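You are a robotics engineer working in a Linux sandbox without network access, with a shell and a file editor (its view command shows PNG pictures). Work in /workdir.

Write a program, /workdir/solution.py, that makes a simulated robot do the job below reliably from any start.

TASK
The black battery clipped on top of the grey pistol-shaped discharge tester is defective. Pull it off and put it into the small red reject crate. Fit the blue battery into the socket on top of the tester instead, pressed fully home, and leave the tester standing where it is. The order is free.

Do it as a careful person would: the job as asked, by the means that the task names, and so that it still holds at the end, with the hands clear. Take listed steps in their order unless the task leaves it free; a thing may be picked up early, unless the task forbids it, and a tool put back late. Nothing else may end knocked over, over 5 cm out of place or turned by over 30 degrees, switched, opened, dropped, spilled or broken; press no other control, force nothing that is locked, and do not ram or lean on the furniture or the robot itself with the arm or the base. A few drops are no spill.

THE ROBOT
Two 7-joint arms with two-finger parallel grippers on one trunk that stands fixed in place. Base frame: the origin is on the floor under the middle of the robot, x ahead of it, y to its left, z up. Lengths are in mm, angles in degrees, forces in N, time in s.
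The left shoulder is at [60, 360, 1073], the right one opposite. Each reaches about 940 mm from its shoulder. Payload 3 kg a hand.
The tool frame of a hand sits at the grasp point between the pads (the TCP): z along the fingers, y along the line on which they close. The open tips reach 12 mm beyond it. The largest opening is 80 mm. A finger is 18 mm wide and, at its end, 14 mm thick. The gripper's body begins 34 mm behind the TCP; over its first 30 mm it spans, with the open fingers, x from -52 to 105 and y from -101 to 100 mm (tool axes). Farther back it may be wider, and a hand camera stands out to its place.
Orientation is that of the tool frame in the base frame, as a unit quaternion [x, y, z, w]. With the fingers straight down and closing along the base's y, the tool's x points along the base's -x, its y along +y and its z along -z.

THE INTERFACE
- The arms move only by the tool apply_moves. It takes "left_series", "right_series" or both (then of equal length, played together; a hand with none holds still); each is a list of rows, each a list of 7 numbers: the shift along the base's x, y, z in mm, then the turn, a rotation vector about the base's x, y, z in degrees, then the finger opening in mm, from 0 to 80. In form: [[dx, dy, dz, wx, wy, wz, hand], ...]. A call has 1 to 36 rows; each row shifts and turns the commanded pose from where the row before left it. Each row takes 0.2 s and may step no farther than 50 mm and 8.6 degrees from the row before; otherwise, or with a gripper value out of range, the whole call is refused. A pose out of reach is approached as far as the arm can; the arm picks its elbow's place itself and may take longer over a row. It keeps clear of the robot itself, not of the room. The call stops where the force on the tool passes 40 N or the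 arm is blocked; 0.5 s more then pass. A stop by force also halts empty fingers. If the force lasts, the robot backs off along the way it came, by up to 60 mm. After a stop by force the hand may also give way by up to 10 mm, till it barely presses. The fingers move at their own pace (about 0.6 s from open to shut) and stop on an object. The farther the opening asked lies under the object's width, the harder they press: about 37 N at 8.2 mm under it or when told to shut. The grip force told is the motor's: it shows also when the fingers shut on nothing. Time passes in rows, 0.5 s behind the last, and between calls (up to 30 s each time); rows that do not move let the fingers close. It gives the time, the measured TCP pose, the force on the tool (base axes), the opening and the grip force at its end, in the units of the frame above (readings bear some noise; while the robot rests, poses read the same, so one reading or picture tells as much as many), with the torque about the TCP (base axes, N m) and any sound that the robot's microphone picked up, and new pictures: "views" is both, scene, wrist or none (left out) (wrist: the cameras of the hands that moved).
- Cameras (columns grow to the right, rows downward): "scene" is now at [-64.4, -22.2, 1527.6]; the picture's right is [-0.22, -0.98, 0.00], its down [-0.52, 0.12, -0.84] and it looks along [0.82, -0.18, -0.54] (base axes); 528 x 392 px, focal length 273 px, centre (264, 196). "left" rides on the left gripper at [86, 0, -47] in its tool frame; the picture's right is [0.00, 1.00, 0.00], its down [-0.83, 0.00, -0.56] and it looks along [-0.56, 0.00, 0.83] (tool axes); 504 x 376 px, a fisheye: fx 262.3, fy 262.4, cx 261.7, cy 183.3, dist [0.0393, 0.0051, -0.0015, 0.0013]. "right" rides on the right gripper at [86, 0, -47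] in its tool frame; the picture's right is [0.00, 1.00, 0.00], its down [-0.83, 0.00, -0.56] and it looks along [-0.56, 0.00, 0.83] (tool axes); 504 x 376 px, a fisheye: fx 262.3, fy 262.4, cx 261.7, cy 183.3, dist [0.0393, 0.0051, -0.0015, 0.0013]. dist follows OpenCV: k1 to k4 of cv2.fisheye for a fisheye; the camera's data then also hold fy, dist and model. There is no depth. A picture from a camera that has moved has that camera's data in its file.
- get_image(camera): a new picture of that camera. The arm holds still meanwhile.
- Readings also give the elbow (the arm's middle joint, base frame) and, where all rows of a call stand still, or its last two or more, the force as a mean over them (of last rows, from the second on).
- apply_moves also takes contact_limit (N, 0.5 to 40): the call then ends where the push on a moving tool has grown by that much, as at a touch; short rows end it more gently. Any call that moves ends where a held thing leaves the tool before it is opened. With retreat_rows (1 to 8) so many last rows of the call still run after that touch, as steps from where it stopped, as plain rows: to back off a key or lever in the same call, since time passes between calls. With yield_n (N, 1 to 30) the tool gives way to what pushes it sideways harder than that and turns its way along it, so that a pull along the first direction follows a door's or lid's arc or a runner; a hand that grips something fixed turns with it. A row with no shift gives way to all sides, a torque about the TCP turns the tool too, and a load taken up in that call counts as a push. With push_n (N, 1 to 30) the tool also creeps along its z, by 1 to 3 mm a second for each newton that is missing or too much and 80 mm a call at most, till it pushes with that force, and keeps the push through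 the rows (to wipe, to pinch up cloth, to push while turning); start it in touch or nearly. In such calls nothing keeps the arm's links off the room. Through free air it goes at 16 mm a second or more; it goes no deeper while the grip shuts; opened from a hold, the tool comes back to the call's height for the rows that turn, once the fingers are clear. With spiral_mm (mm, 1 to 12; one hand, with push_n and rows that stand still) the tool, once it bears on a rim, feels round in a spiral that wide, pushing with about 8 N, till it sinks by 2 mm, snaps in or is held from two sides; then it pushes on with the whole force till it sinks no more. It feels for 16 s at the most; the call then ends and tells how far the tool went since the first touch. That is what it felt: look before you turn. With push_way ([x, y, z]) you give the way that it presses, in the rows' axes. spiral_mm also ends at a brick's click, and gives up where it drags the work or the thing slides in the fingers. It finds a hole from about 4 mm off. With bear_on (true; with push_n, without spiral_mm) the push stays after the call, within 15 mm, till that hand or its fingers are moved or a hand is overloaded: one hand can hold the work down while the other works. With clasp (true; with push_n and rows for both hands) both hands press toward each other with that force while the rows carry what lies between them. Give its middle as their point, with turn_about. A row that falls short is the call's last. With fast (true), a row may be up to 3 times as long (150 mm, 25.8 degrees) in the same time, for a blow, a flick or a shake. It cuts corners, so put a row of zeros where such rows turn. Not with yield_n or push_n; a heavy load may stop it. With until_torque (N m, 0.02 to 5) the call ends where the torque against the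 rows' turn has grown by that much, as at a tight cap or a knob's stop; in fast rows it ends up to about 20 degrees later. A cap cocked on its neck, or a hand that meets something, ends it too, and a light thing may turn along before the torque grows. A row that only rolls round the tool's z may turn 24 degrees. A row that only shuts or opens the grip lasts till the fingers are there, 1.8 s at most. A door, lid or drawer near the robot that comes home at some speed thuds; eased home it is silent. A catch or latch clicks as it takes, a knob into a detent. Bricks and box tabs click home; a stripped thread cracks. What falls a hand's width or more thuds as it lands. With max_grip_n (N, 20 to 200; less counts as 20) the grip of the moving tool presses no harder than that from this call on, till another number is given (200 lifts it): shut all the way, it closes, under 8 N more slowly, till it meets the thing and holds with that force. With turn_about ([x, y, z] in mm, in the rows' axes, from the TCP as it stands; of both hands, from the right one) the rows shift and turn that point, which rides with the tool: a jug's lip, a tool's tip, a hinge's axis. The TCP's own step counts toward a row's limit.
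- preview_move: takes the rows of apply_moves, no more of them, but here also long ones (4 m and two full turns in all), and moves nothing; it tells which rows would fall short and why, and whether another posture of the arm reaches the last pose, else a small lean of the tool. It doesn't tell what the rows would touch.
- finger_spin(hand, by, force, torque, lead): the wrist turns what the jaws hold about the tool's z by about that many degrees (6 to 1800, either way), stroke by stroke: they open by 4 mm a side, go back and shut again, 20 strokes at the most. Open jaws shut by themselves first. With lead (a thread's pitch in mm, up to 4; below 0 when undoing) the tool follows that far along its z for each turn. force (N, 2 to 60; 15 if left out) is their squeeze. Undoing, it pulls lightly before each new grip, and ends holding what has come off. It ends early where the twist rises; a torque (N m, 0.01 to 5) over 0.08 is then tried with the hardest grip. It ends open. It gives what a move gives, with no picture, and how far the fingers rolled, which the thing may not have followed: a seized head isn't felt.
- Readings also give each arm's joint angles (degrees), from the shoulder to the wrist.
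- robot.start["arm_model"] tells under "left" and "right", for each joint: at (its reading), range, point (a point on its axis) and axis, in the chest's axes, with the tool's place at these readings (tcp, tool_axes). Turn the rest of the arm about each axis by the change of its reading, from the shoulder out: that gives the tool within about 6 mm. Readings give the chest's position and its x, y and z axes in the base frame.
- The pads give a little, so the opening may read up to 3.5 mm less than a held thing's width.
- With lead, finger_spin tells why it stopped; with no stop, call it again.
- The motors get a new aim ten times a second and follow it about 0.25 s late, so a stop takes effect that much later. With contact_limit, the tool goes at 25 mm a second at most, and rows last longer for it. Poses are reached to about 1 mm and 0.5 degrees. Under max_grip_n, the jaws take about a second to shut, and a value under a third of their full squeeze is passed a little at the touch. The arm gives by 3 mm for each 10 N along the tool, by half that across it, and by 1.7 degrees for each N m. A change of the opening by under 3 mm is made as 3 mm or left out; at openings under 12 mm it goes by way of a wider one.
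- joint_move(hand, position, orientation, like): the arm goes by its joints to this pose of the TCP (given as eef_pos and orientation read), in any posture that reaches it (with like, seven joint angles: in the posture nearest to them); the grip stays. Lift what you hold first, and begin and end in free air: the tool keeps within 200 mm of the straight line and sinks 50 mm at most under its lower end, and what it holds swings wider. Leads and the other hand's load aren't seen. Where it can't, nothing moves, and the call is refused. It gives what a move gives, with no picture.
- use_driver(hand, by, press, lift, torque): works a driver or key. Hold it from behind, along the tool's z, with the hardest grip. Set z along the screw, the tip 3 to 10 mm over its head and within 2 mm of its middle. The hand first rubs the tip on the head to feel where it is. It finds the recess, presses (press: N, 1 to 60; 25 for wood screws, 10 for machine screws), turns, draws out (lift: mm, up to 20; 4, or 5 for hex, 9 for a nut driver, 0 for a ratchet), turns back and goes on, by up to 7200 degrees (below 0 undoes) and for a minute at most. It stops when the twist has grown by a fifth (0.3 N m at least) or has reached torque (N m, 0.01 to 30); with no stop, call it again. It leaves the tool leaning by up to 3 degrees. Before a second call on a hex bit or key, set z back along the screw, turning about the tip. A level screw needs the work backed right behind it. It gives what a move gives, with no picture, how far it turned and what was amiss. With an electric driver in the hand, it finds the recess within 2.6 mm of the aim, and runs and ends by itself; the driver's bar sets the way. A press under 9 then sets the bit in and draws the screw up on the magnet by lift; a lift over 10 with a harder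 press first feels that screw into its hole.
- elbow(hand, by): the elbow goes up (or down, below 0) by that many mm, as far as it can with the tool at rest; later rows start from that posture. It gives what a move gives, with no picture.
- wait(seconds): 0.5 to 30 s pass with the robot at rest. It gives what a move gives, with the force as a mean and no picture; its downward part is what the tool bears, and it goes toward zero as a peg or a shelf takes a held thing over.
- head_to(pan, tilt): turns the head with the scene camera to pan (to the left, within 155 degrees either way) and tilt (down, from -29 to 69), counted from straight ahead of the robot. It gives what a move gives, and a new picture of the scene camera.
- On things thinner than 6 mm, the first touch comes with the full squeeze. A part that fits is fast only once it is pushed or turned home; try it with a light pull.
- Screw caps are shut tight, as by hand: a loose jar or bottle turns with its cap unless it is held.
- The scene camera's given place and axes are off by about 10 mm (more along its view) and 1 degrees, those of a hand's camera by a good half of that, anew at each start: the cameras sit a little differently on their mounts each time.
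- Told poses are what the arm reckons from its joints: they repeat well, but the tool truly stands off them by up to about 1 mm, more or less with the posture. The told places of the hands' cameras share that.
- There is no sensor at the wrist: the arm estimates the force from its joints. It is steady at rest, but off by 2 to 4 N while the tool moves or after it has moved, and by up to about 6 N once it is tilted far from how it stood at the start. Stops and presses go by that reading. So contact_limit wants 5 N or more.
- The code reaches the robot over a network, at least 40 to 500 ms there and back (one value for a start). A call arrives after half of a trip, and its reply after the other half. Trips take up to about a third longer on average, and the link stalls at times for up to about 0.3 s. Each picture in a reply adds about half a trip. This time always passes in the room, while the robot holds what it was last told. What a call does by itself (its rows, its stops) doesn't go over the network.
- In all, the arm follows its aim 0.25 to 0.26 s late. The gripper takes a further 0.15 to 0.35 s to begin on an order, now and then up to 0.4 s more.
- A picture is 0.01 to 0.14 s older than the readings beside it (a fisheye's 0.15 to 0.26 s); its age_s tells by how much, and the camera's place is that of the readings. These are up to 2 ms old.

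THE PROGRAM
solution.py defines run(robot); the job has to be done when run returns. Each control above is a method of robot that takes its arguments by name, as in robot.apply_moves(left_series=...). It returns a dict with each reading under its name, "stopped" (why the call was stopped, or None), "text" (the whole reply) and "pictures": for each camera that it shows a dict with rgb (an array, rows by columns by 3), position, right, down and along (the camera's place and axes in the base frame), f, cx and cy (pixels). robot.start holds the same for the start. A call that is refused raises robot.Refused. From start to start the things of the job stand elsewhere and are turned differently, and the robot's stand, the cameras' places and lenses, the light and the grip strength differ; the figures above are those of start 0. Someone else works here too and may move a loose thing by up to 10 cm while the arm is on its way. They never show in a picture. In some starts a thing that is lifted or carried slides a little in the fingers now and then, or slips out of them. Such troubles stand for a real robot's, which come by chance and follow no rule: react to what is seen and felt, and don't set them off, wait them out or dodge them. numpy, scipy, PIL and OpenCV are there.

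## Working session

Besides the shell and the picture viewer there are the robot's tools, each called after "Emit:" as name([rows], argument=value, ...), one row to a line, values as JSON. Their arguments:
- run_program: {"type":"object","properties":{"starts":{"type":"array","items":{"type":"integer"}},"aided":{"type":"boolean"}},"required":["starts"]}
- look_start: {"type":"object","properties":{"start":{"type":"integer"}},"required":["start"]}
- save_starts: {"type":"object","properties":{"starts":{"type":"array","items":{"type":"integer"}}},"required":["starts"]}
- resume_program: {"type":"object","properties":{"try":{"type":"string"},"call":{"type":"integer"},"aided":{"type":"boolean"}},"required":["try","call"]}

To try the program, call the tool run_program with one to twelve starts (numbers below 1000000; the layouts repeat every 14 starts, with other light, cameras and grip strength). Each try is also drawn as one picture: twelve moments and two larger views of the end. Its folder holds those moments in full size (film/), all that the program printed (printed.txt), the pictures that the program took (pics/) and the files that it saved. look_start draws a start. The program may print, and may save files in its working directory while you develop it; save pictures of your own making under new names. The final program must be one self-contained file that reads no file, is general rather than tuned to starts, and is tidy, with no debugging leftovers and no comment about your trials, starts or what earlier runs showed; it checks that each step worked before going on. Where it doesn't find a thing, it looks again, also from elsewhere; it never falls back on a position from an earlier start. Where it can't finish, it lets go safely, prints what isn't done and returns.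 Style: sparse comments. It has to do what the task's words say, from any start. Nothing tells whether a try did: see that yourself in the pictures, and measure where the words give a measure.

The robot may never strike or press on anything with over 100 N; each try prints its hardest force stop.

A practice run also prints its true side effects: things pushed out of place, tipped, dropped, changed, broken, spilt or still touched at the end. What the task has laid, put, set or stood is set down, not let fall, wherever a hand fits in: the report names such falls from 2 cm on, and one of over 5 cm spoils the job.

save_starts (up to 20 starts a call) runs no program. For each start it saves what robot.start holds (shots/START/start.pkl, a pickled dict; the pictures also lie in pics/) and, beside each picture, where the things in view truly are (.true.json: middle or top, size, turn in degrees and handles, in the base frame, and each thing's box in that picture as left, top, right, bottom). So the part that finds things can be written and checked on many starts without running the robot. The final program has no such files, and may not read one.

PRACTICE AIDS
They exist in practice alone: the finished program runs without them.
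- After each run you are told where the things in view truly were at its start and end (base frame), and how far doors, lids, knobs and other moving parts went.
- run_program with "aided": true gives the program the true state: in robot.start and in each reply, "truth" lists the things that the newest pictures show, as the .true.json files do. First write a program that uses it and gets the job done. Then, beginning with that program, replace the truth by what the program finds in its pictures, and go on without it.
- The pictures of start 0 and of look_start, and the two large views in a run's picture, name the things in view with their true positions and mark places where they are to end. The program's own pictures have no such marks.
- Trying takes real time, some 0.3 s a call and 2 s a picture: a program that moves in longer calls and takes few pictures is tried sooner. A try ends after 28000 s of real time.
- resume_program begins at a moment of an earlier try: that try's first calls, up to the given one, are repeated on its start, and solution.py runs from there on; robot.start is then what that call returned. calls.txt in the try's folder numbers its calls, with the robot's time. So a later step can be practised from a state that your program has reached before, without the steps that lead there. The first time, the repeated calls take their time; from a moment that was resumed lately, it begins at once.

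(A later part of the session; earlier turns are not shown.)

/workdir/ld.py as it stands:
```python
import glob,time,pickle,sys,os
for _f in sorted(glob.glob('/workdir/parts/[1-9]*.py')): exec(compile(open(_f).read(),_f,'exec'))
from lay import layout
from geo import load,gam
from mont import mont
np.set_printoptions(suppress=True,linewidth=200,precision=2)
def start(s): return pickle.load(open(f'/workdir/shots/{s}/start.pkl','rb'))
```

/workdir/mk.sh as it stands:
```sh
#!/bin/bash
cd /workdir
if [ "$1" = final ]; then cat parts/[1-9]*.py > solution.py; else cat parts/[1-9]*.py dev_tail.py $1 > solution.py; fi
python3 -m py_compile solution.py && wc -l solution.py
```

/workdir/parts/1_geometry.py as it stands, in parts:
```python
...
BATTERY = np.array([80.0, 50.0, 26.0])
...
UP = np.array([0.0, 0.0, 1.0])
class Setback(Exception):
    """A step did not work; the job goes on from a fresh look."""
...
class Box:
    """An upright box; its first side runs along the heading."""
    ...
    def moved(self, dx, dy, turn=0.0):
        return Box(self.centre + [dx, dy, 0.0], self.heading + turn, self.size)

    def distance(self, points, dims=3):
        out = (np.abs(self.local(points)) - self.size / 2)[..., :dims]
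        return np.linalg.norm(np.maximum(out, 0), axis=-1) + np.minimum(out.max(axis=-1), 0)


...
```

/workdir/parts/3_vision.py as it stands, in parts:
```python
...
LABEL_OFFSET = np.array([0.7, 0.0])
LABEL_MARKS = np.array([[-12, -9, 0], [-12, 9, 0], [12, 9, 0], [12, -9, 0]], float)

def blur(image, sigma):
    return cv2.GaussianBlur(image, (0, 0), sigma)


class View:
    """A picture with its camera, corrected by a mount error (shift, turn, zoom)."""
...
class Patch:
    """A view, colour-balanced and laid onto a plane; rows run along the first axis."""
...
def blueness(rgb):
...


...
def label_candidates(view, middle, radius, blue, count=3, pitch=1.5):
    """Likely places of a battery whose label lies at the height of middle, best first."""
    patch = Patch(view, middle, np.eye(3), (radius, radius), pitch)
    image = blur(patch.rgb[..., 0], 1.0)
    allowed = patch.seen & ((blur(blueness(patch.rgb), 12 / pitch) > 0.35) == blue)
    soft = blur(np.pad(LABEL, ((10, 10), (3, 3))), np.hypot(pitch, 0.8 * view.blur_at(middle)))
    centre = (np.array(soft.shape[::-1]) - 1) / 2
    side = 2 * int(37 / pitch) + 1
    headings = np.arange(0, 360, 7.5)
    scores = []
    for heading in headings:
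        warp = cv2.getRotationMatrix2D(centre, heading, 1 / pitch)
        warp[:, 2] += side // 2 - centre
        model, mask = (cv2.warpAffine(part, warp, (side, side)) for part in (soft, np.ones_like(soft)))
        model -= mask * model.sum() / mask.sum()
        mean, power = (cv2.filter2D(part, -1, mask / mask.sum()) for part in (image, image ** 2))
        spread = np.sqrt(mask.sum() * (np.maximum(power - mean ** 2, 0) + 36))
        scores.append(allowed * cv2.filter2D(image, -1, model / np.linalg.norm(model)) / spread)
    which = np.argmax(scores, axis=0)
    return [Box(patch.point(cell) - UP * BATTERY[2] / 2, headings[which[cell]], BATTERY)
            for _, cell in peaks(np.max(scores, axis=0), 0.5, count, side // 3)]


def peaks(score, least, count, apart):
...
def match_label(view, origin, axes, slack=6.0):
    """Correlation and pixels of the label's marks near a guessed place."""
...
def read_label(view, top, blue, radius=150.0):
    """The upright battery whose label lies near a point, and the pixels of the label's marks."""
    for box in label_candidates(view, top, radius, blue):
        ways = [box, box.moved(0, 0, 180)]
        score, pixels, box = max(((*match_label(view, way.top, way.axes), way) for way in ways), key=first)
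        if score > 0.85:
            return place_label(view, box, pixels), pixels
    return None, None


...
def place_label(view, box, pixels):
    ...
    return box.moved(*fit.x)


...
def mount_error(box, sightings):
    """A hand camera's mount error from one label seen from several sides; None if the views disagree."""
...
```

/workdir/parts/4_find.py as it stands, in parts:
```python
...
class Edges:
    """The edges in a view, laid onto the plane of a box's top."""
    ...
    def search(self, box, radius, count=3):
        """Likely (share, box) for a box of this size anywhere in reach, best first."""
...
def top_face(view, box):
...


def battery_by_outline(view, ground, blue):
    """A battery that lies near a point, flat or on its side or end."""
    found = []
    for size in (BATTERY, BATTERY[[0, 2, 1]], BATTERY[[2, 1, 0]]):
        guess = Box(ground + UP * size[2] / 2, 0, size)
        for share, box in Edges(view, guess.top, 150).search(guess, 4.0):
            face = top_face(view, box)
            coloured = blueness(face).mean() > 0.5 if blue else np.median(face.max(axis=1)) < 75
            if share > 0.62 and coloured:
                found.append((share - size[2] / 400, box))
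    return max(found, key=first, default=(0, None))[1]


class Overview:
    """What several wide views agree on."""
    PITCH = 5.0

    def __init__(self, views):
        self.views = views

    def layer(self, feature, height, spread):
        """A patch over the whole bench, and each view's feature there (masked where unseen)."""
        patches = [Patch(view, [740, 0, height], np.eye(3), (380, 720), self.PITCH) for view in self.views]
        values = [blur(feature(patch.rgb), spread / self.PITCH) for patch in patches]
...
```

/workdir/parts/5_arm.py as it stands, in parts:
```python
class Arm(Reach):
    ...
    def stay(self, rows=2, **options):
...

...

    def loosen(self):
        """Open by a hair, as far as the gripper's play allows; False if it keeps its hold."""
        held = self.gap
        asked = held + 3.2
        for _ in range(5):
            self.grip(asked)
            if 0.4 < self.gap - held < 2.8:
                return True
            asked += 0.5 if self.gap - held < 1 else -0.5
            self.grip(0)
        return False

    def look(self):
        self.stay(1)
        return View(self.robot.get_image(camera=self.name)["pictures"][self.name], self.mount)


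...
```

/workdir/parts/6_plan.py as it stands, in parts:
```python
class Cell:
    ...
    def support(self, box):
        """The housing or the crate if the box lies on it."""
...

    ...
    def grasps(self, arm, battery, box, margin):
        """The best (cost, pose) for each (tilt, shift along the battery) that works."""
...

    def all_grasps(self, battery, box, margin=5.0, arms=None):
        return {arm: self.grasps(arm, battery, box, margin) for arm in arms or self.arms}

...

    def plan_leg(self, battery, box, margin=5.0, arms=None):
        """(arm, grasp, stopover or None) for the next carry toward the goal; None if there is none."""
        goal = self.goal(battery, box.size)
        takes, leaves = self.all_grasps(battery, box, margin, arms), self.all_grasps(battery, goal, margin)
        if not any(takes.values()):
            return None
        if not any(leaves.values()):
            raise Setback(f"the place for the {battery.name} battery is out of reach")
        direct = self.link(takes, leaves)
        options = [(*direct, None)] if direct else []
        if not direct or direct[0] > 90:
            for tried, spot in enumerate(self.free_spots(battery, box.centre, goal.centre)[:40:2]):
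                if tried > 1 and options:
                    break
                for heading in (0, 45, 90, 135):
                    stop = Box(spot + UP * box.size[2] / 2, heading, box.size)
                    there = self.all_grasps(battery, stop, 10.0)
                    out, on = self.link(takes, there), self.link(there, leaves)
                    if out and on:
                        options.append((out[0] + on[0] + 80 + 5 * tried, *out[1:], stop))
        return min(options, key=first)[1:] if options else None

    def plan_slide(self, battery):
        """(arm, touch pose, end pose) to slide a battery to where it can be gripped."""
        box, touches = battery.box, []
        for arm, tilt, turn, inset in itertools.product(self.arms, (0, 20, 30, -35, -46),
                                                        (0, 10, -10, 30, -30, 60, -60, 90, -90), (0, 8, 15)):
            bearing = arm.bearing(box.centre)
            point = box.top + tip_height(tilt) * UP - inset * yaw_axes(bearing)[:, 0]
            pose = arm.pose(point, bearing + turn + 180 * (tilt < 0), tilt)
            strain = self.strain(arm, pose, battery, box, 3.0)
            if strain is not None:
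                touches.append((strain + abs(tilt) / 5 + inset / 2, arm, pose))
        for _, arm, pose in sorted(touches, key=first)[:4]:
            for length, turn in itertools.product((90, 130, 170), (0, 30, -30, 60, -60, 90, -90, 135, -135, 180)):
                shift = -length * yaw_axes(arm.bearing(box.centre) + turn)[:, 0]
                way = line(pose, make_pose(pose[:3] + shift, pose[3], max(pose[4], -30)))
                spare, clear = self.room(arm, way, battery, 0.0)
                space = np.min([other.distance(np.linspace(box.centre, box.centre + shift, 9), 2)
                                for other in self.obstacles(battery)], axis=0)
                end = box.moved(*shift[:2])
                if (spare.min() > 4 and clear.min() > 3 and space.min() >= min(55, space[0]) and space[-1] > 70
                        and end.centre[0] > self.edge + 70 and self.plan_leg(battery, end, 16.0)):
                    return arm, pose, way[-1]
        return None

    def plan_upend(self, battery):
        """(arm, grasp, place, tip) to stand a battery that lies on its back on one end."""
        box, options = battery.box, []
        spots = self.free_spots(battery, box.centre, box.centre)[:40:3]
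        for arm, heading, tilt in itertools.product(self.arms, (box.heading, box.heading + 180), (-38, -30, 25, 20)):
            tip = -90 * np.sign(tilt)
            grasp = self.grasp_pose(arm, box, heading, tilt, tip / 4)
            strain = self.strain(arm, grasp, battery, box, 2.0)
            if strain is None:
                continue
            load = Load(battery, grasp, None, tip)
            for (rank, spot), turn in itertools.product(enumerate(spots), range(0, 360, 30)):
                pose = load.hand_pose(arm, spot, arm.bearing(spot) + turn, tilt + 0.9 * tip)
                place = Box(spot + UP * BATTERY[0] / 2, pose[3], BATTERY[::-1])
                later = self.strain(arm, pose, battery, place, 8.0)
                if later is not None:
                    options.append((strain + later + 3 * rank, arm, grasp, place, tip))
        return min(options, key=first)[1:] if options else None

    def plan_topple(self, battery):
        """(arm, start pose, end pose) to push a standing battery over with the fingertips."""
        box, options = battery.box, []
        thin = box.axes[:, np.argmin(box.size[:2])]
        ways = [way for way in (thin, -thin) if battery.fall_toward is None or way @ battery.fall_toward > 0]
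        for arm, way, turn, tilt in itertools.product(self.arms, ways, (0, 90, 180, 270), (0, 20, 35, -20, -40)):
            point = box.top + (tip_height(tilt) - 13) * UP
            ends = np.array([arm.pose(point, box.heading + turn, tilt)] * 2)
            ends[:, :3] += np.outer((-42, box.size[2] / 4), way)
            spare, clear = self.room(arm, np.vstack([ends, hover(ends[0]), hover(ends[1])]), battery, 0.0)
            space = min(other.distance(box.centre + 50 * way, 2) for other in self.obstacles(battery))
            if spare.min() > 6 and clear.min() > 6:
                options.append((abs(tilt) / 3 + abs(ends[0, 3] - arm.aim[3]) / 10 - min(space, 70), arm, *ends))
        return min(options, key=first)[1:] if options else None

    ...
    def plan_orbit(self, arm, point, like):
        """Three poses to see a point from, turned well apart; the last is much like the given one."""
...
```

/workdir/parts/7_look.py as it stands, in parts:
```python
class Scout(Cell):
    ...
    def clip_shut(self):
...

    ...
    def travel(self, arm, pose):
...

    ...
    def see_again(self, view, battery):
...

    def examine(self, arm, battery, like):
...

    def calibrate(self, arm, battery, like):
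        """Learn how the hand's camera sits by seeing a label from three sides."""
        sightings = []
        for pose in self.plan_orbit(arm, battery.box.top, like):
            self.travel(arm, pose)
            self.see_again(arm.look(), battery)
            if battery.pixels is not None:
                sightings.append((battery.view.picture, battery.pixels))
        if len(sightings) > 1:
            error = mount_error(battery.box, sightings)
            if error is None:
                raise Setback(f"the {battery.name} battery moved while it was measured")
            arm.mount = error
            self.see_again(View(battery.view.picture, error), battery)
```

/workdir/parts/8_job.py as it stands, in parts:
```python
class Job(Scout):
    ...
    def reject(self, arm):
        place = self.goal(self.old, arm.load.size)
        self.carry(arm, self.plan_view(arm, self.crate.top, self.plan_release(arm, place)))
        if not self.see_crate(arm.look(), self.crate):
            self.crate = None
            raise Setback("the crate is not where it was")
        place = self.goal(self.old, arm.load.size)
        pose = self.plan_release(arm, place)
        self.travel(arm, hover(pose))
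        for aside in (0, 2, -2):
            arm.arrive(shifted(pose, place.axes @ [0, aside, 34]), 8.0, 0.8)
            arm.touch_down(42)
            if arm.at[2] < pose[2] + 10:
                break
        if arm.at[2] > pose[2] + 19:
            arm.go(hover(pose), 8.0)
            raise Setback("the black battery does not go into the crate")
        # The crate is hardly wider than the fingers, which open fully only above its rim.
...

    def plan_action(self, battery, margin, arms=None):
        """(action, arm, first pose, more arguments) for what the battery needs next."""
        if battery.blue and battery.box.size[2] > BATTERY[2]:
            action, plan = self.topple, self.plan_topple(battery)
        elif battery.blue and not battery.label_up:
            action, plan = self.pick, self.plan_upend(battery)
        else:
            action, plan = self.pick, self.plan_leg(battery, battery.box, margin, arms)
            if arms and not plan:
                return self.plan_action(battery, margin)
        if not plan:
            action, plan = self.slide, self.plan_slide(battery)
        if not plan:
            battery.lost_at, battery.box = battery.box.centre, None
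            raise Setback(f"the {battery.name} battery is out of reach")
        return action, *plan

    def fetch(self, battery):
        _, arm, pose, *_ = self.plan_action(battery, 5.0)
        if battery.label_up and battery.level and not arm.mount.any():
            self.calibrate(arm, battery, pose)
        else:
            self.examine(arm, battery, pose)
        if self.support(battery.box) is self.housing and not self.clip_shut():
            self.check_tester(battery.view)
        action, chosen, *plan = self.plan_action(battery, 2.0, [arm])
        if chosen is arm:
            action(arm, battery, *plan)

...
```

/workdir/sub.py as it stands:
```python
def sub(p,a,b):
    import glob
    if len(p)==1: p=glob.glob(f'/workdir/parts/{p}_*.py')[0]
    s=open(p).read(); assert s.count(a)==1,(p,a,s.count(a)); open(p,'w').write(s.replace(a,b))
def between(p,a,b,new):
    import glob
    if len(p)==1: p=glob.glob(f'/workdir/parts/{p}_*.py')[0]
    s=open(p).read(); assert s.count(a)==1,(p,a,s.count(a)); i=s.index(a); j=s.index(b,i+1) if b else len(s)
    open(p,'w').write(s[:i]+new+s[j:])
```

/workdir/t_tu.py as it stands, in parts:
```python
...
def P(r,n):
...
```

```bash
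cd /workdir && cat runs/016_start5/log.txt | cut -c1-190 | sed -n 1,140p
```

```text
find_tester
 glance [ 682. -222. 1076.]
  park left
   plan_path ([ 380.  420. 1303.    0.    0.    0.]) 0.0s
      #1 t2.8 l n9 [ 380.4  420.3 1303.3] F [ 0.6 -0.4 -1.7] g 80.0 
  plan_path ([ 702. -230. 1175.  -20.    0.    0.]) 0.0s
      #2 t4.9 r n6 [ 702.2 -229.9 1175.6] F [-1.2  0.2  0. ] g 80.0 
      #3 t6.0 r n1 [ 702.  -230.1 1175.4] F [-0.5  0.2 -0.3] g 80.0 
      #4 image right
      free [-1.5  0.2  3. ] 1.0
 see_tester Box([ 696.8 -211.8 1007.5] 113.4) ERR [ -1.5 -10.9   0. ] 0.4 0.3s
find_crate
 see_crate Box([554.9 339.8 815. ] -17.0) ERR [12.8 -4.6  0. ] -1.0 0.5s
find_battery blue
 glance [872. 242. 860.]
  park right
   plan_path ([ 380. -420. 1303.    0.    0.    0.]) 0.0s
      #5 t10.9 r n12 [ 380.6 -420.8 1303.7] F [0.3 2.2 0.6] g 80.0 
  plan_path ([ 822.  242.  948. -180.  -18.    0.]) 0.0s
      #6 t16.6 l n24 [788.6 257.3 974.6] F [-0.8  0.5 -0.4] g 80.0 
      #7 t17.9 l n2 [822.3 242.7 947.9] F [-1.7 -1.2 -0.5] g 80.0 
      #8 t19.1 l n1 [821.8 242.8 947.1] F [-1.2 -1.3 -1.2] g 80.0 
      #9 image left
      free [ 3.2  0.2 11.5] 0.5
 see_battery blue Box([833.  240.7 813. ] 351.9) ERR [-10.3   8.3   0. ] -1.1 tilt 0 0.3s
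fetch black
 calibrate left black [ 697. -212. 1075.  -67.   30.    0.]
  park right
  plan_path ([ 646. -158. 1170. -227.  -35.    0.]) 0.0s
      #10 t24.2 l n15 [ 646.7 -156.9 1169.5] F [-1.2  0.4  0. ] g 80.0 
      #11 t25.3 l n1 [ 646.3 -157.2 1169.6] F [-1.5  0.   0. ] g 80.0 
      #12 image left
      free [-0.7  1.  10.2] 2.8
  see_battery black Box([ 688.2 -204.9 1063. ] 112.8) ERR [ 8.5 -5.9  0. ] -0.2 tilt 0 0.3s
  park right
  plan_path ([ 623. -203. 1170. -187.  -35.    0.]) 0.0s
      #13 t28.2 l n6 [ 624.2 -201.9 1169.6] F [0.6 0.2 0.6] g 80.0 
      #14 t29.4 l n1 [ 624.  -202.3 1169.5] F [ 0.3 -0.4  0.6] g 80.0 
      #15 image left
      free [-0.8 -0.  10.3] 0.4
  see_battery black Box([ 679.9 -204.8 1063. ] 112.8) ERR [11.8  1.7  0. ] -0.2 tilt 0 0.3s
  park right
  plan_path ([ 542. -126. 1172. -127.   -1.    0.] [ 684. -183. 1172.  -67.   30.    0.]) 0.7s
      #16 t34.1 l n10 [ 542.2 -125.  1172.2] F [ 0.2 -0.1  0.2] g 80.0 
      #17 t37.1 l n10 [ 684.8 -182.  1172.8] F [-1.4  1.1  0. ] g 80.0 
      #18 t38.1 l n1 [ 685.  -182.1 1172.4] F [-1.6  0.7  0.6] g 80.0 
      #19 image left
      free [-3.6 15.5 11.2] 0.6
  see_battery black Box([ 677.4 -230.2 1063. ] 112.7) ERR [-10.7  13.8   0. ] -0.3 tilt 0 0.3s
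   MOUNT [8.91, -7.73, 9.59, -0.13, 0.43, 0.05, 0.26]
      free [-0.1  0.2  0.2] 0.8
  see_battery black Box([ 685.4 -216.3 1063. ] 112.8) ERR [-0.9  1.1  0. ] -0.2 tilt 0 0.3s
 pick left black [ 685. -216. 1075.  -67.   30.    0.] None
  park right
  plan_path ([ 675. -191. 1131.  -67.   30.    0.]) 0.0s
      #20 t40.8 l n2 [ 675.3 -190.3 1130.4] F [-0.4  0.9  0.6] g 80.0 
      #21 t42.1 l n1 [ 675.1 -190.6 1130.4] F [-0.5  0.7  0.2] g 60.1 
      #22 t45.6 l n13 [ 685.5 -215.5 1074.4] F [-1.3  0.2  1.3] g 60.1 contact_limit=10 
      #23 t46.6 l n1 [ 685.5 -215.5 1074.6] F [-1.3  0.4  1.3] g 60.1 
      #24 t47.7 l n1 [ 685.  -216.7 1075. ] F [-1.8  0.1  0.9] g 60.1 
  pry left black
      #25 t51.6 l n17 [ 685.2 -216.1 1064.6] F [-1.3 -0.1  1.2] g 60.1 contact_limit=7 stopped in row 15 (left hand): the force on the tool changed by as muc
      #26 t53.8 l n1 [ 685.2 -216.  1064.6] F [-3.   1.3  1.3] g 50.2 
      #27 t55.2 l n2 [ 685.3 -215.9 1064.6] F [-2.8  1.8  0.6] g 50.2 
      #28 t56.4 l n2 [ 684.7 -216.  1064.7] F [-3.2  0.4  0.9] g 50.2 
      #29 t57.8 l n2 [ 685.5 -216.2 1066.5] F [-2.6  0.1  2.2] g 50.2  heard: pop
      #30 t58.9 l n1 [ 686.1 -215.2 1065.5] F [-1.2  1.1  0.6] g 50.2 
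      #31 t60.6 l n1 [ 685.8 -216.4 1065.5] F [-0.6  1.2 -0.9] g 58.2 
      #32 t61.9 l n2 [ 686.  -216.7 1074. ] F [ 0.   0.8 -1.2] g 58.2 
      #33 t63.9 l n1 [ 685.8 -216.6 1074.2] F [ 0.   0.8 -1.2] g 49.8 
      #34 t65.4 l n3 [ 685.5 -215.7 1081.5] F [ 0.3  0.6 -2.7] g 49.8 
reject left
      #35 t67.2 l n4 [ 681.5 -206.9 1106.9] F [-0.4 -0.2 -1.2] g 49.8 
 park right
 plan_path ([ 738.  -38. 1137.  -55.   18.    0.] [ 721.  206. 1060.  -51.    7.    0.] [ 516.  352. 1017.  -17.   15.    0.]) 1.1s
      #36 t70.8 l n8 [ 738.4  -38.7 1136.4] F [ 0.5 -0.4 -3.6] g 49.8 
      #37 t73.9 l n11 [ 720.5  206.4 1059.4] F [ 0.2 -1.4 -2.1] g 49.8 
      #38 t77.0 l n11 [ 515.2  352.4 1015.5] F [ 0.1 -0.1 -2.7] g 49.8 
      #39 t78.1 l n1 [ 515.1  352.1 1016.2] F [-0.5 -0.5 -2.4] g 49.8 
      #40 image left
 see_crate Box([545.1 347.6 815. ] -17.2) ERR [ 1.1 -0.1  0. ] -1.2 0.5s
 park right
 plan_path ([591. 369. 935. -17.   2.   0.] [524. 354. 875. -17.  30.   0.]) 0.6s
      #41 t81.7 l n5 [590.5 368.  934. ] F [-1.5 -0.9 -3.3] g 49.8 
      #42 t84.1 l n5 [522.7 354.6 874.4] F [ 0.3 -1.1 -2.5] g 49.8 
      #43 t85.8 l n4 [545.3 347.3 862.2] F [ 0.  -0.2 -1. ] g 49.8 
      #44 t91.5 l n24 [544.8 347.7 833.5] F [ 0.6  1.2 -2. ] g 49.8 contact_limit=7 
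      #45 t94.0 l n11 [545.6 347.8 829.1] F [ 0.6  0.8 -1.9] g 49.8 contact_limit=7 stopped in row 8 (left hand): the force on the tool changed by as much
      #46 t95.1 l n1 [544.7 347.9 829.6] F [ 0.4  0.5 -2.2] g 49.8 
      #47 t96.7 l n1 [544.9 347.5 829.5] F [-0.2  0.   0.1] g 52.9 
      #48 t98.9 l n1 [544.8 347.5 829.5] F [-0.2  0.3 -0.3] g 49.8 
      #49 t100.5 l n1 [544.8 347.5 829.5] F [ 0.   0.4 -0.1] g 52.7 
      #50 t102.5 l n1 [544.8 347.5 829.5] F [ 0.2  0.4 -0.1] g 49.8 
      #51 t104.0 l n1 [544.9 347.5 829.4] F [ 0.2  0.2 -0.3] g 52.7 stopped in row 1 (left hand): the force on the tool passed its limit a
      #52 t105.7 l n1 [544.7 347.5 829.5] F [ 0.8  0.1 -0.6] g 49.8 
      #53 t107.0 l n1 [544.5 347.7 829.6] F [ 0.6 -0.1 -1.2] g 50.4 stopped in row 1 (left hand): the force on the tool passed its limit a
      #54 t109.1 l n6 [546.  347.5 847.1] F [-0.9 -0.4 -0.1] g 50.2 
      #55 t110.6 l n1 [546.  347.6 847.1] F [-1.  -0.7 -0.1] g 66.1 
 let_go left Box([545.1 347.6 817. ] -17.2)
      #56 t111.7 l n1 [546.1 347.6 847.1] F [-0.9 -0.7 -0.3] g 66.1 
      #57 t113.8 l n6 [524.8 353.7 894.7] F [-0.6 -0.6 -1. ] g 66.1 
      #58 t115.3 l n1 [524.8 353.7 894.6] F [-0.5 -0.7 -1. ] g 80.0 
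  examine left black [546. 348. 847. -17.  30.   0.]
   park right
   plan_path ([628. 338. 897. -17.   3.   0.] [565. 341. 929. -17.   0.   0.]) 0.4s
      #59 t117.8 l n4 [628.3 337.5 896.8] F [ 1.2 -0.4  0.3] g 80.0 
      #60 t119.3 l n3 [565.2 341.  929.3] F [ 1.4 -0.2 -0.8] g 80.0 
      #61 t120.4 l n1 [565.4 341.  929.4] F [ 1.5  0.  -0.6] g 80.0 
      #62 image left
      free [-0.2  0.1  0.5] 0.7
   see_battery black Box([543.9 347.9 817. ] 162.5) ERR [-0.3  1.1  0. ] -0.5 tilt 0 0.3s
see_crate Box([544.  347.7 815. ] -17.6) ERR [ 0.1 -0.3  0. ] -1.6 0.5s
fetch blue
 examine left blue [833. 241. 825.  -8.  25.   0.]
  park right
  plan_path ([828. 241. 927.  -8.  15.   0.]) 0.0s
      #63 t124.8 l n9 [828.5 241.1 928.4] F [-0.2 -0.7  0.4] g 80.0 
      #64 t125.9 l n1 [828.2 241.5 927.4] F [-0.2 -0.9 -0.1] g 80.0 
      #65 image left
      free [ 0.4 -0.1 -0.5] 0.8
  see_battery blue Box([840.5 230.3 813. ] 352.0) ERR [-1.4 -0.9  0. ] -1.0 tilt 0 0.3s
 pick left blue [840. 230. 825.  -8.  25.   0.] None
  park right
  plan_path ([817. 234. 883.  -8.  25.   0.]) 0.0s
      #66 t128.2 l n2 [818.1 233.5 882.7] F [-0.4  0.   0.8] g 80.0 
      #67 t129.3 l n1 [818.2 233.4 882.6] F [-0.5 -0.1  0.7] g 80.0 
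      #68 image left
      free [ 0.6 -0.1 -0.3] 0.8
  see_battery blue Box([839.7 230.1 813. ] 352.0) ERR [-2.1 -1.2  0. ] -1.0 tilt 0 0.3s
      #69 t131.7 l n1 [818.2 233.4 882.6] F [-0.5  0.   0.4] g 68.0 
      #70 t135.1 l n13 [840.7 229.4 826.2] F [-0.4  0.7  0. ] g 68.0 contact_limit=10 
      #71 t136.2 l n1 [840.4 229.5 825.9] F [-0.7  0.7  0.2] g 68.0 
      #72 t137.3 l n1 [839.3 230.  824.2] F [0.2 0.4 0.1] g 68.0 
      #73 t139.3 l n1 [839.7 229.8 824.2] F [0.7 0.4 0.1] g 49.8 
      #74 t140.8 l n3 [839.4 230.  831.2] F [ 0.1  0.3 -1.9] g 49.8 
fit left
      #75 t142.6 l n4 [830.9 231.7 857.3] F [ 0.6 -0.7 -2.3] g 49.8 
 park right
 plan_path ([ 657. -148. 1226.  -67.   25.    0.]) 1.1s
      #76 t149.3 l n23 [ 656.1 -147.6 1224.3] F [-0.8  1.4 -2.8] g 49.8 
```

```bash
cd /workdir && for d in runs/015_* runs/016_*; do echo "== $d"; awk '/^reject/{f=1} f&&/let_go/{f=0} f' $d/log.txt | awk '/contact_limit=7/{g=1;next} g' | sed -E 's/.*\] F /F/; s/ +/ /g' | cut -c1-45 | tr '\n' '|'; echo; done; ls runs/016_start5 | head -30; sed -n 45,56p runs/016_start5/calls.txt | cut -c1-250
```

```text
== runs/015_start1
F[-0.6 0.5 -1.4] g 49.6 |F[0.2 1.2 0.9] g 52.8 |F[0. 1.1 1.1] g 49.6 |F[-0.3 0.9 0.8] g 49.8 |F[-0.7 0.2 1. ] g 49.6 stopped in row 1 (righ|F[-0.3 0.4 1.1] g 52.8 |F[-0.7 0.3 0.4] g 49.6 |F[-0.5 1.2 0.3] g 49.8 |F[0.2 0.7 0.2] g 49.6 |F[-0.5 0.5 0.1] g 52.8 |F[0.2 1.5 0.5] g 49.6 |F[ 0.4 0.1 -2.3] g 49.6 |
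== runs/015_start10
F[-1.6 -1. -2. ] g 50.0 |
== runs/015_start6
F[-0.5 0.2 -1.6] g 49.6 |F[-0.5 1. -0.4] g 52.5 |F[-0.1 0.7 -0.7] g 49.3 |F[-1. 0.4 -2.1] g 50.2 |F[-0.6 0.7 -3.2] g 53.1 |
== runs/015_start7
F[ 1.8 0.9 -1.5] g 49.6 |F[ 1.4 0.5 -0.2] g 52.6 |F[1.4 0.8 0.3] g 49.6 |F[1.7 0.9 0.5] g 51.1 |F[-1.3 0.4 0.5] g 51.1 |
== runs/016_start0
F[-0.8 2.6 -2.8] g 50.0 |F[-1.4 1.9 0.7] g 52.8 |F[ 0. 1.3 -0.2] g 52.8 |F[ 0.2 1.3 -0.2] g 66.0 |
== runs/016_start11
F[ 1.5 -0.8 -0.3] g 50.0 |F[-0.1 -2.1 1.6] g 52.8 |F[ 0.8 -1.4 -0.5] g 52.8 |F[ 0.7 -1.4 -0.5] g 66.1 |
== runs/016_start12
F[0.8 0.4 1.4] g 50.0 |F[0.6 1.6 3.8] g 52.5 |F[0.4 1.5 1.4] g 52.8 |F[0.5 1.5 1.6] g 65.8 |
== runs/016_start13
F[ 0.2 0.4 -1. ] g 49.8 |F[0.5 0.1 1.7] g 52.8 |F[0.4 0.2 0.2] g 49.6 |F[-0.1 0.4 0.3] g 49.9 |F[-1.5 1. 2.8] g 49.6 |F[0. 1. 0.] g 53.2 |F[-0.2 0.7 -0.1] g 49.6 |F[-0.6 1. 0.1] g 50.2 |F[-0.2 0.5 -1.7] g 52.6 |F[-0.3 0.7 -1.5] g 65.7 |
== runs/016_start2
F[ 1.3 -3.1 -1.7] g 50.0 |F[ 1.2 -0.8 -1.2] g 50.4 |F[ 1. -0.9 0. ] g 49.6 |F[ 0.4 -0.7 0.2] g 53.6 |F[ 0.5 -2.3 5. ] g 49.6 |F[1. 0.1 1.6] g 53.2 |F[0.9 0.1 1. ] g 49.6 |F[ 1.4 -0.7 1. ] g 52.8 |F[ 0. -0.9 1.3] g 52.8 |F[ 0.3 -0.8 1.5] g 66.0 |
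== runs/016_start3
F[-0.1 0. -1.8] g 49.7 |F[ 0.4 0.1 -0.7] g 49.9 |F[-0.2 -0.1 0. ] g 49.9 |F[ 0.5 0.5 -0.3] g 53.5 |F[ 0.3 -0.6 0.8] g 49.7 |F[1.6 0. 0.3] g 52.6 |F[ 0.5 0.5 -0.3] g 49.7 |F[ 1.2 -0.1 1. ] g 52.6 |F[ 1. -0.6 -0.5] g 49.7 |F[ 1. -0.6 -0.4] g 49.9 |F[ 0.8 -1.3 1.3] g 49.7 stopped in row 1 (rig|F[ 1.5 -0.7 -3.4] g 49.7 |F[ 0.9 -1. -1.2] g 65.8 |
== runs/016_start4
F[-0.7 -0.7 -0.1] g 50.2 |F[-0.8 -0.8 4.5] g 52.8 |F[-0.2 -0.7 1.3] g 53.1 |F[-0.4 -0.8 1.5] g 66.0 |
== runs/016_start5
F[ 0.4 0.5 -2.2] g 49.8 |F[-0.2 0. 0.1] g 52.9 |F[-0.2 0.3 -0.3] g 49.8 |F[ 0. 0.4 -0.1] g 52.7 |F[ 0.2 0.4 -0.1] g 49.8 |F[ 0.2 0.2 -0.3] g 52.7 stopped in row 1 (lef|F[ 0.8 0.1 -0.6] g 49.8 |F[ 0.6 -0.1 -1.2] g 50.4 stopped in row 1 (le|F[-0.9 -0.4 -0.1] g 50.2 |F[-1. -0.7 -0.1] g 66.1 |
== runs/016_start8
F[ 0.6 -0.3 -0.7] g 49.8 |F[ 0.5 -0.3 0.9] g 52.9 |F[ 0.2 -0.1 2.4] g 49.8 |F[ 0.6 -0.4 1.2] g 50.1 |F[ 0.4 -0.3 0.9] g 49.8 |F[ 0.6 -0.7 1.1] g 53.2 |F[ 0. -0.7 0.9] g 49.8 |F[ 0.4 -0.6 1.1] g 52.9 |F[ 0.6 -0.7 1.1] g 49.8 |F[ 0.3 -0.4 1.1] g 50.1 |F[-0.1 -0.5 1.5] g 49.8 |F[-0.5 0. -1.4] g 49.8 |F[-0.4 -0.6 0.9] g 65.8 |
== runs/016_start9
F[ 1.1 0.8 -0.2] g 49.6 |F[1.4 0.3 1.1] g 52.5 |F[ 1.8 -0.3 1.1] g 49.6 |F[ 1.5 -0.1 1.1] g 50.0 |F[ 1. -0.1 0.8] g 49.6 |F[1.4 0.1 0.8] g 52.9 |F[1.7 0.2 0.8] g 49.6 |F[1.5 0. 0.7] g 50.0 |F[1.3 0.1 0.7] g 49.6 |F[1.1 0.3 0.7] g 52.9 |F[1.3 0. 0.6] g 49.6 |F[ 0.7 0.1 -3. ] g 49.6 |F[ 0. 1.1 -0.6] g 65.6 |
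calls.txt
film
film.png
log.txt
p004.pkl
p009.pkl
p012.pkl
p015.pkl
p019.pkl
p040.pkl
p062.pkl
p065.pkl
p068.pkl
p079.pkl
p095.pkl
p098.pkl
p100.pkl
p101.pkl
pics
printed.txt
solution.py
45 94.0 s apply_moves
46 95.1 s apply_moves
47 96.7 s apply_moves
48 98.9 s apply_moves
49 100.5 s apply_moves
50 102.5 s apply_moves
51 104.0 s apply_moves
52 105.7 s apply_moves
53 107.0 s apply_moves
54 109.1 s apply_moves
55 110.6 s apply_moves
56 111.7 s apply_moves
```

```bash
cd /workdir && cat > t_13.py <<'E'
from t_tu import *
v,T=P('016_start13',77)
print(T['bats'], v.position)
top=np.array([511,222,826.])
import types
for dz in (-16,-8,0,8,16):
    cs=label_candidates(v,top+dz*UP,150,True)
    print(dz,[(b.centre.round(),b.heading) for b in cs])
    for b in cs[:1]:
        for w in (b,b.moved(0,0,180)):
            s,px=match_label(v,w.top,w.axes); print('   ',s)
p=Patch(v,top,np.eye(3),(150,150),1.5)
bl=blur(blueness(p.rgb),8); print(bl.max(), p.rgb[np.unravel_index(bl.argmax(),bl.shape)])
cv2.imwrite('tmp/m.png',cv2.resize(np.hstack([p.rgb[...,::-1].clip(0,255),255*np.dstack([blueness(p.rgb)]*3)]).astype(np.uint8),None,fx=2.5,fy=2.5))
E
python3 t_13.py
```

```text
[{'name': 'battery pack', 'centre': [677.0, 441.0, 817.0], 'size': [50.0, 80.0, 26.0], 'yaw': -162.0, 'tilt': 0, 'foot_top_z': [804.0, 830.0]}, {'name': 'battery pack', 'centre': [506.0, 222.0, 813.0], 'size': [50.0, 80.0, 26.0], 'yaw': -59.0, 'tilt': 0, 'foot_top_z': [800.0, 826.0]}] [453.1 182.3 973.2]
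-16 [(array([512., 229., 797.]), 210.0)]
    0.9800037379558817
    0.5510079799218773
-8 [(array([509., 226., 805.]), 210.0)]
    0.9832496106123335
    0.5542566083922578
0 []
8 []
16 []
0.7765889 [ 42.03  67.12 114.39]
```

```bash
cd /workdir && grep -h MOUNT runs/01[3-6]_*/log.txt | sort -u | tr -d '[],' | awk '{print $2,$3,$4,$5,$6,$7,$8}' | column -t
```

```text
bash: column: command not found
```

```bash
cd /workdir && grep -H MOUNT runs/01[3-6]_*/log.txt | tr -d '[],' | sed 's/runs.//; s/.log.txt: *MOUNT//'
```

```text
014_start0 4.74 -0.06 3.18 0.12 0.3 0.12 0.11
014_start10 2.24 -3.28 -2.55 -0.17 -0.04 0.37 -0.06
014_start7 -0.73 -1.77 3.85 0.09 -0.06 -0.03 0.07
015_start1 2.84 -0.15 -2.99 -0.13 0.22 0.1 -0.01
015_start1 -0.57 -0.56 2.68 -0.4 0.15 0.23 0.09
015_start10 3.05 -2.46 -4.47 0.02 -0.16 -0.19 -0.04
015_start6 -3.97 -0.84 -3.05 0.17 0.56 0.28 -0.14
015_start6 0.08 -2.74 -6.16 -0.72 -0.04 0.16 -0.12
015_start7 -2.0 -1.25 3.65 0.24 0.35 0.07 0.02
016_start0 4.32 -2.72 3.14 -0.72 0.53 0.08 0.23
016_start11 3.48 7.51 1.68 -0.32 0.15 0.03 0.03
016_start12 1.83 -2.97 2.44 -0.31 0.37 0.16 0.14
016_start13 2.19 3.98 -0.67 -0.42 0.12 0.07 0.06
016_start2 -6.07 -0.54 1.49 -0.42 0.22 0.01 0.1
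016_start3 1.36 -3.74 -11.27 -0.5 0.51 -0.36 -0.01
016_start4 -3.77 -6.05 6.72 0.1 0.02 -0.11 0.11
016_start4 -0.99 -3.35 -3.31 0.08 -0.15 -0.09 -0.03
016_start5 8.91 -7.73 9.59 -0.13 0.43 0.05 0.26
016_start8 -1.41 -2.78 -1.43 -0.41 0.01 -0.05 0.11
016_start8 2.25 2.22 3.17 0.21 0.08 0.02 -0.04
016_start9 -2.96 -2.03 -2.77 -0.0 0.02 -0.01 -0.04
```

```bash
cd /workdir && cat > e1.py <<'E'
from sub import *
sub('3','peaks(np.max(scores, axis=0), 0.5, count, side // 3)]','peaks(np.max(scores, axis=0), 0.38, count, side // 3)]')
between('3','''    for box in label_candidates(view, top, radius, blue):''','''    return None, None''','''    for rise in DEPTH_DOUBTS:
        for box in label_candidates(view, top + rise * UP, radius, blue):
            ways = [box, box.moved(0, 0, 180)]
            score, pixels, box = max(((*match_label(view, way.top, way.axes), way) for way in ways), key=first)
            if score > 0.85:
                return place_label(view, box.raised(-rise), pixels), pixels
''')
sub('3','''LABEL_MARKS = ''','''DEPTH_DOUBTS = (0, -9, 9)
LABEL_MARKS = ''')
sub('1','''    def distance(self, points, dims=3):''','''    def raised(self, rise):
        return Box(self.centre + rise * UP, self.heading, self.size)

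    def distance(self, points, dims=3):''')
between('4','''    found = []
    for size in (BATTERY,''','''

class Overview''','''    found = []
    for rise, size in itertools.product(DEPTH_DOUBTS, (BATTERY, BATTERY[[0, 2, 1]], BATTERY[[2, 1, 0]])):
        guess = Box(ground + UP * (size[2] / 2 + rise), 0, size)
        for share, box in Edges(view, guess.top, 150).search(guess, 4.0):
            face = top_face(view, box)
            coloured = blueness(face).mean() > 0.5 if blue else np.median(face.max(axis=1)) < 75
            if share > 0.62 and coloured:
                found.append((share - size[2] / 400 - abs(rise) / 100, box.raised(-rise)))
    return max(found, key=first, default=(0, None))[1]
''')
between('5','''    def loosen(self):''','''    def look(self):''','''    def loosen(self):
        """Open by the least step that the gripper makes."""
        held = self.gap
        for step in (2.6, 2.7, 2.8, 3.1, 3.4):
            self.stay(3, opening=held + step)
            if self.gap > held + 1:
                return

''')
between('7','''        sightings = []
        for pose in self.plan_orbit''',None,'''        sightings = []
        for pose in self.plan_orbit(arm, battery.box.top, like):
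            self.travel(arm, pose)
            view = arm.look()
            box, pixels = read_label(view, battery.box.top, battery.blue)
            if box:
                sightings.append((view.picture, pixels))
        self.see_again(view, battery)
        if len(sightings) > 1:
            error = mount_error(battery.box, sightings)
            if error is None:
                raise Setback(f"the {battery.name} battery moved while it was measured")
            arm.mount = error
            self.see_again(View(view.picture, error), battery)
''')
sub('8','for aside in (0, 2, -2):','for aside in (0, 2, -2, 4.5, -4.5, 7, -7):')
E
python3 e1.py && python3 t_13.py | head -8 && cat > t_13b.py <<'E'
from t_tu import *
v,T=P('016_start13',77)
t=time.time(); b,px=read_label(v,np.array([511,222,826.]),True); print(b.centre,b.heading,time.time()-t)
t=time.time(); b=battery_by_outline(v,np.array([511,222,800.]),True); print(b and (b.centre,b.heading,b.size),time.time()-t)
t=time.time(); print(read_label(v,np.array([511,222,826.]),False),time.time()-t)
E
python3 t_13b.py; cat x1.py | head -50; ls
```

```text
[{'name': 'battery pack', 'centre': [677.0, 441.0, 817.0], 'size': [50.0, 80.0, 26.0], 'yaw': -162.0, 'tilt': 0, 'foot_top_z': [804.0, 830.0]}, {'name': 'battery pack', 'centre': [506.0, 222.0, 813.0], 'size': [50.0, 80.0, 26.0], 'yaw': -59.0, 'tilt': 0, 'foot_top_z': [800.0, 826.0]}] [453.1 182.3 973.2]
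-16 [(array([512., 229., 797.]), 210.0), (array([536., 245., 797.]), 30.0)]
    0.9800037379558817
    0.5510079799218773
-8 [(array([509., 226., 805.]), 210.0)]
    0.9832496106123335
    0.5542566083922578
0 [(array([506., 224., 813.]), 210.0)]
[506.51 224.67 813.  ] 210.84432973632735 0.26540660858154297
(array([508.87, 226.68, 813.  ]), 30.659916056053653, array([80., 50., 26.])) 2.7976694107055664
(None, None) 0.9911489486694336

def run(robot):
    global JOB
    spy = Spy(robot); s=dict(robot.start); s.setdefault('arm_model',{h:{'point':[0,[60,k*360,0]]} for h,k in (('left',1),('right',-1))}); spy.start=s
    a=Arm(spy,'left',[]); a.opening=0
    base=a.at.copy(); base[5]=0
    def z(d): p=base.copy(); p[2]=830-d+tip_height(10); return p
    for gs in ([51.7],[51.7],[51],[52.3],[53],[55,51.7],[55,51],[55.5,52.3]):
        a.go(z(15),2); o=[]
        for g in gs: a.grip(g); o.append(a.gap)
        a.go(z(5),3)
        spy.note(robot.get_image(camera='scene')); c=TRUE['reject dish']; b=[t['centre'] for t in TRUE['bats']]
        a.go(z(15),2); a.grip(0)
        print(gs,o,c['centre'],b[0],a.gap)
__pycache__
base_x.py
dev_tail.py
e1.py
ev.sh
geo.py
last.py
lay.py
ld.py
mk.sh
mkart.py
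mktpl.py
mont.py
parts
pics
runs
shots
solution.py
start0
sub.py
t_13.py
t_13b.py
t_cr.py
t_ev.py
t_lab.py
t_m.py
t_ov.py
t_plan.py
t_reach.py
t_reach2.py
t_s1.py
t_s2.py
t_tu.py
tmp
vis0.py
x1.py
```

```bash
cd /workdir && ls runs; grep -l "51.7\|\[53" runs/*/printed.txt | while read f; do echo == $f; head -14 $f | cut -c1-200; done
```

```text
002_start1
003_start0
004_start0
005_start0
005_start14
006_start0
006_start14
006_start28
007_start18
007_start4
008_start18
008_start4
009_start18
009_start32
010_start32
010_start46
010_start60
011_start0
011_start7
011_start9
012_start7
013_start7
014_start0
014_start10
014_start7
015_start1
015_start10
015_start6
015_start7
016_start0
016_start11
016_start12
016_start13
016_start2
016_start3
016_start4
016_start5
016_start8
016_start9
== runs/005_start0/printed.txt
2.2 right [640.2, -187.1, 1122.7] err [ 0.2  0.9 -0.3] F [-0.9, -1.5, 1.1] M [0.21, -0.09, 0.1] gap 80.0 0.1  []
5.1 left [600.7, -42.3, 988.2] err [0.4 0.5 0.8] F [0.6, 1.9, 3.6] M [0.01, -0.04, -0.06] gap 0.0 27.2  []
7.5 left [599.9, -43.0, 872.9] err [-0.4 -0.2  0.5] F [0.0, 1.8, 1.9] M [-0.12, -0.01, 0.02] gap 0.0 26.1  []
13.1 left [653.4, -150.5, 862.4] err [0.5 0.1 0. ] F [-1.5, 5.3, 1.5] M [-0.37, -0.13, 0.12] gap 0.0 26.8  []
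16.4 left [652.8, -151.0, 852.8] err [-0.1 -0.4 15.4] F [-0.1, 2.8, 1.8] M [-0.15, -0.12, 0.01] gap 0.0 26.7 stopped in row 11 (left hand): the force on the tool changed by as much as was asked; the  
[31.7, 49.8, 14.5, 84.7, 96.0, 10.5, -29.0]
[653.4, -152.0, 851.4] [1.89, -0.1, 12.37] None
       [([691.0, -225.0, 925.0], 80.0, 0), ([645.0, -217.0, 1063.0], 80.0, 0)]
20.4 right [639.3, -187.8, 1086.9] err [-0.7  0.2 20.9] F [-4.0, -2.3, 37.8] M [-1.41, 0.56, 0.02] gap 80.0 0.0  []
21.5 right [641.6, -191.5, 1088.3] err [ 1.6 -3.5 22.3] F [1.2, -2.2, 0.4] M [0.16, 0.13, 0.0] gap 58.0 3.4 stopped in row 1 (right hand): the force on the tool passed its limit at 49 N (the reading [
23.2 right [640.5, -191.2, 1089.1] err [-1.1  0.3 -0.2] F [-1.2, -0.3, 3.5] M [0.0, 0.16, 0.13] gap 0.0 19.3  []
   L [-0.2, 2.7, 3.8]
24.2 right [640.5, -191.2, 1089.1] err [-1.1  0.3 -1.2] F [0.7, 0.2, 1.3] M [-0.01, 0.13, 0.11] gap 0.0 19.2  []
   L [0.0, 2.6, 4.2]
== runs/013_start7/printed.txt
[51.7] [49.9] [831.0, 351.0, 815.0] [831.0, 351.0, 817.0] 49.6
[51.7] [50.2] [831.0, 351.0, 815.0] [831.0, 351.0, 817.0] 49.6
[51] [49.9] [831.0, 351.0, 815.0] [831.0, 351.0, 826.0] 49.6
[52.3] [51.1] [831.0, 351.0, 815.0] [831.0, 351.0, 817.0] 49.6
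[53] [51.1] [832.0, 351.0, 815.0] [831.0, 351.0, 817.0] 49.6
[55, 51.7] [53.7, 49.9] [832.0, 351.0, 815.0] [831.0, 350.0, 817.0] 49.6
[55, 51] [53.7, 49.9] [832.0, 350.0, 815.0] [831.0, 351.0, 817.0] 49.6
[55.5, 52.3] [54.0, 49.9] [832.0, 350.0, 815.0] [831.0, 351.0, 817.0] 49.6
```

```bash
cd /workdir && cat > e1.py <<'E'
from sub import *
between('8','    def plan_action(self','        if self.support(battery.box) is self.housing and not self.clip_shut():','''    def plan_action(self, battery, margin, favoured):
        """(action, arm, first pose, more arguments) for what the battery needs next."""
        for arms in (favoured, self.arms):
            if battery.blue and battery.box.size[2] > BATTERY[2]:
                action, plan = self.topple, self.plan_topple(battery, arms)
            elif battery.blue and not battery.label_up:
                action, plan = self.pick, self.plan_upend(battery, arms)
            else:
                action, plan = self.pick, self.plan_leg(battery, battery.box, margin, arms)
            if plan:
                return action, *plan
        plan = self.plan_slide(battery)
        if not plan:
            battery.lost_at, battery.box = battery.box.centre, None
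            raise Setback(f"the {battery.name} battery is out of reach")
        return self.slide, *plan

    def fetch(self, battery):
        legible = battery.label_up and battery.level
        _, arm, pose, *_ = self.plan_action(battery, 5.0, [arm for arm in self.arms if legible or arm.mount.any()])
        if legible and not arm.mount.any():
            self.calibrate(arm, battery, pose)
        else:
            self.examine(arm, battery, pose)
''')
sub('6','''    def all_grasps(self, battery, box, margin=5.0, arms=None):
        return {arm: self.grasps(arm, battery, box, margin) for arm in arms or self.arms}''','''    def all_grasps(self, battery, box, margin, arms):
        return {arm: self.grasps(arm, battery, box, margin) for arm in arms}''')
sub('6','def plan_leg(self, battery, box, margin=5.0, arms=None):','def plan_leg(self, battery, box, margin, arms):')
sub('6','''        takes, leaves = self.all_grasps(battery, box, margin, arms), self.all_grasps(battery, goal, margin)
        if not any(takes.values()):
            return None
''','''        takes = self.all_grasps(battery, box, margin, arms)
        if not any(takes.values()):
            return None
        leaves = self.all_grasps(battery, goal, margin, self.arms)
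''')
sub('6','self.all_grasps(battery, stop, 10.0)','self.all_grasps(battery, stop, 10.0, self.arms)')
sub('6','self.plan_leg(battery, end, 16.0)','self.plan_leg(battery, end, 16.0, self.arms)')
sub('6','def plan_upend(self, battery):','def plan_upend(self, battery, arms):')
sub('6','itertools.product(self.arms, (box.heading, box.heading + 180), (-38','itertools.product(arms, (box.heading, box.heading + 180), (-38')
sub('6','def plan_topple(self, battery):','def plan_topple(self, battery, arms):')
sub('6','itertools.product(self.arms, ways,','itertools.product(arms, ways,')
E
python3 e1.py && cat > x2.py <<'E'

FAKE = [True]
_sb2 = Job.see_battery
def _see(self, view, battery, ground):
    r = _sb2(self, view, battery, ground)
    if r and battery.blue and FAKE[0]: battery.label_up = False
    return r
Job.see_battery = _see
_tp = Job.topple
def _top(self, *a):
    FAKE[0] = False
    return _tp(self, *a)
Job.topple = _top
E
./mk.sh x2.py
```

```text
1477 solution.py
```

Emit:
run_program(starts=[0,13], aided=true)

```text
start 0: the program ran to its end; ended at 351 s after 184 calls; force stops 0; side effects: none; picture: runs/017_start0/film.png
truly, at the start (base frame, mm): contact discharge gun middle [686.0, -192.0, 925.0], turned 86.0 degrees; battery pack middle [640.0, -188.0, 1063.0], turned 86.0 degrees; reject dish middle [856.0, 258.0, 815.0], turned 11.0 degrees; battery pack middle [867.0, 66.0, 813.0], turned 26.0 degrees; discharge gun power switch middle [550.0, -202.0, 981.0], turned to -0.0 degrees (shut 0.0, open 48.0); discharge gun voltage dial middle [555.0, -167.0, 986.0], turned to 0.0 degrees (shut 0.0, open 180.0)
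truly, at the end (base frame, mm): contact discharge gun middle [686.0, -192.0, 925.0], turned 86.0 degrees; battery pack middle [859.0, 258.0, 817.0], turned 101.0 degrees; reject dish middle [856.0, 257.0, 815.0], turned 11.0 degrees; battery pack middle [640.0, -188.0, 1063.0], turned 86.0 degrees; discharge gun power switch middle [550.0, -202.0, 981.0], turned to -0.0 degrees (shut 0.0, open 48.0); discharge gun voltage dial middle [555.0, -167.0, 986.0], turned to 0.0 degrees (shut 0.0, open 180.0)
truly, parts that move: discharge gun power switch turns from 0 (shut) to 48 (open) degrees: -0 at the start, -0 to -0 on the way, -0 at the end; discharge gun voltage dial turns from 0 (shut) to 180 (open) degrees: 0 at the start, 0 to 0 on the way, 0 at the end; contact discharge gun trigger slides from 0 (shut) to 6 (open) mm: -0 at the start, -0 to -0 on the way, -0 at the end
END True True

start 13: the program ran to its end; ended at 355 s after 190 calls; force stops 0; side effects: none; picture: runs/017_start13/film.png
truly, at the start (base frame, mm): contact discharge gun middle [662.0, -111.0, 925.0], turned -141.0 degrees; battery pack middle [691.0, -147.0, 1063.0], turned -141.0 degrees; reject dish middle [677.0, 443.0, 815.0], turned 108.0 degrees; battery pack middle [506.0, 222.0, 813.0], turned -59.0 degrees; discharge gun voltage dial middle [734.0, -224.0, 986.0], turned to 0.0 degrees (shut 0.0, open 180.0)
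truly, at the end (base frame, mm): contact discharge gun middle [661.0, -110.0, 925.0], turned -141.0 degrees; battery pack middle [677.0, 442.0, 817.0], turned -162.0 degrees; reject dish middle [677.0, 443.0, 815.0], turned 108.0 degrees; battery pack middle [691.0, -146.0, 1063.0], turned -142.0 degrees
truly, parts that move: discharge gun voltage dial turns from 0 (shut) to 180 (open) degrees: 0 at the start, 0 to 0 on the way, 0 at the end; discharge gun power switch turns from 0 (shut) to 48 (open) degrees: -0 at the start, -0 to -0 on the way, -0 at the end; contact discharge gun trigger slides from 0 (shut) to 6 (open) mm: -0 at the start, -0 to -0 on the way, -0 at the end
Setback: the black battery slipped out of the fingers.
END True True
```

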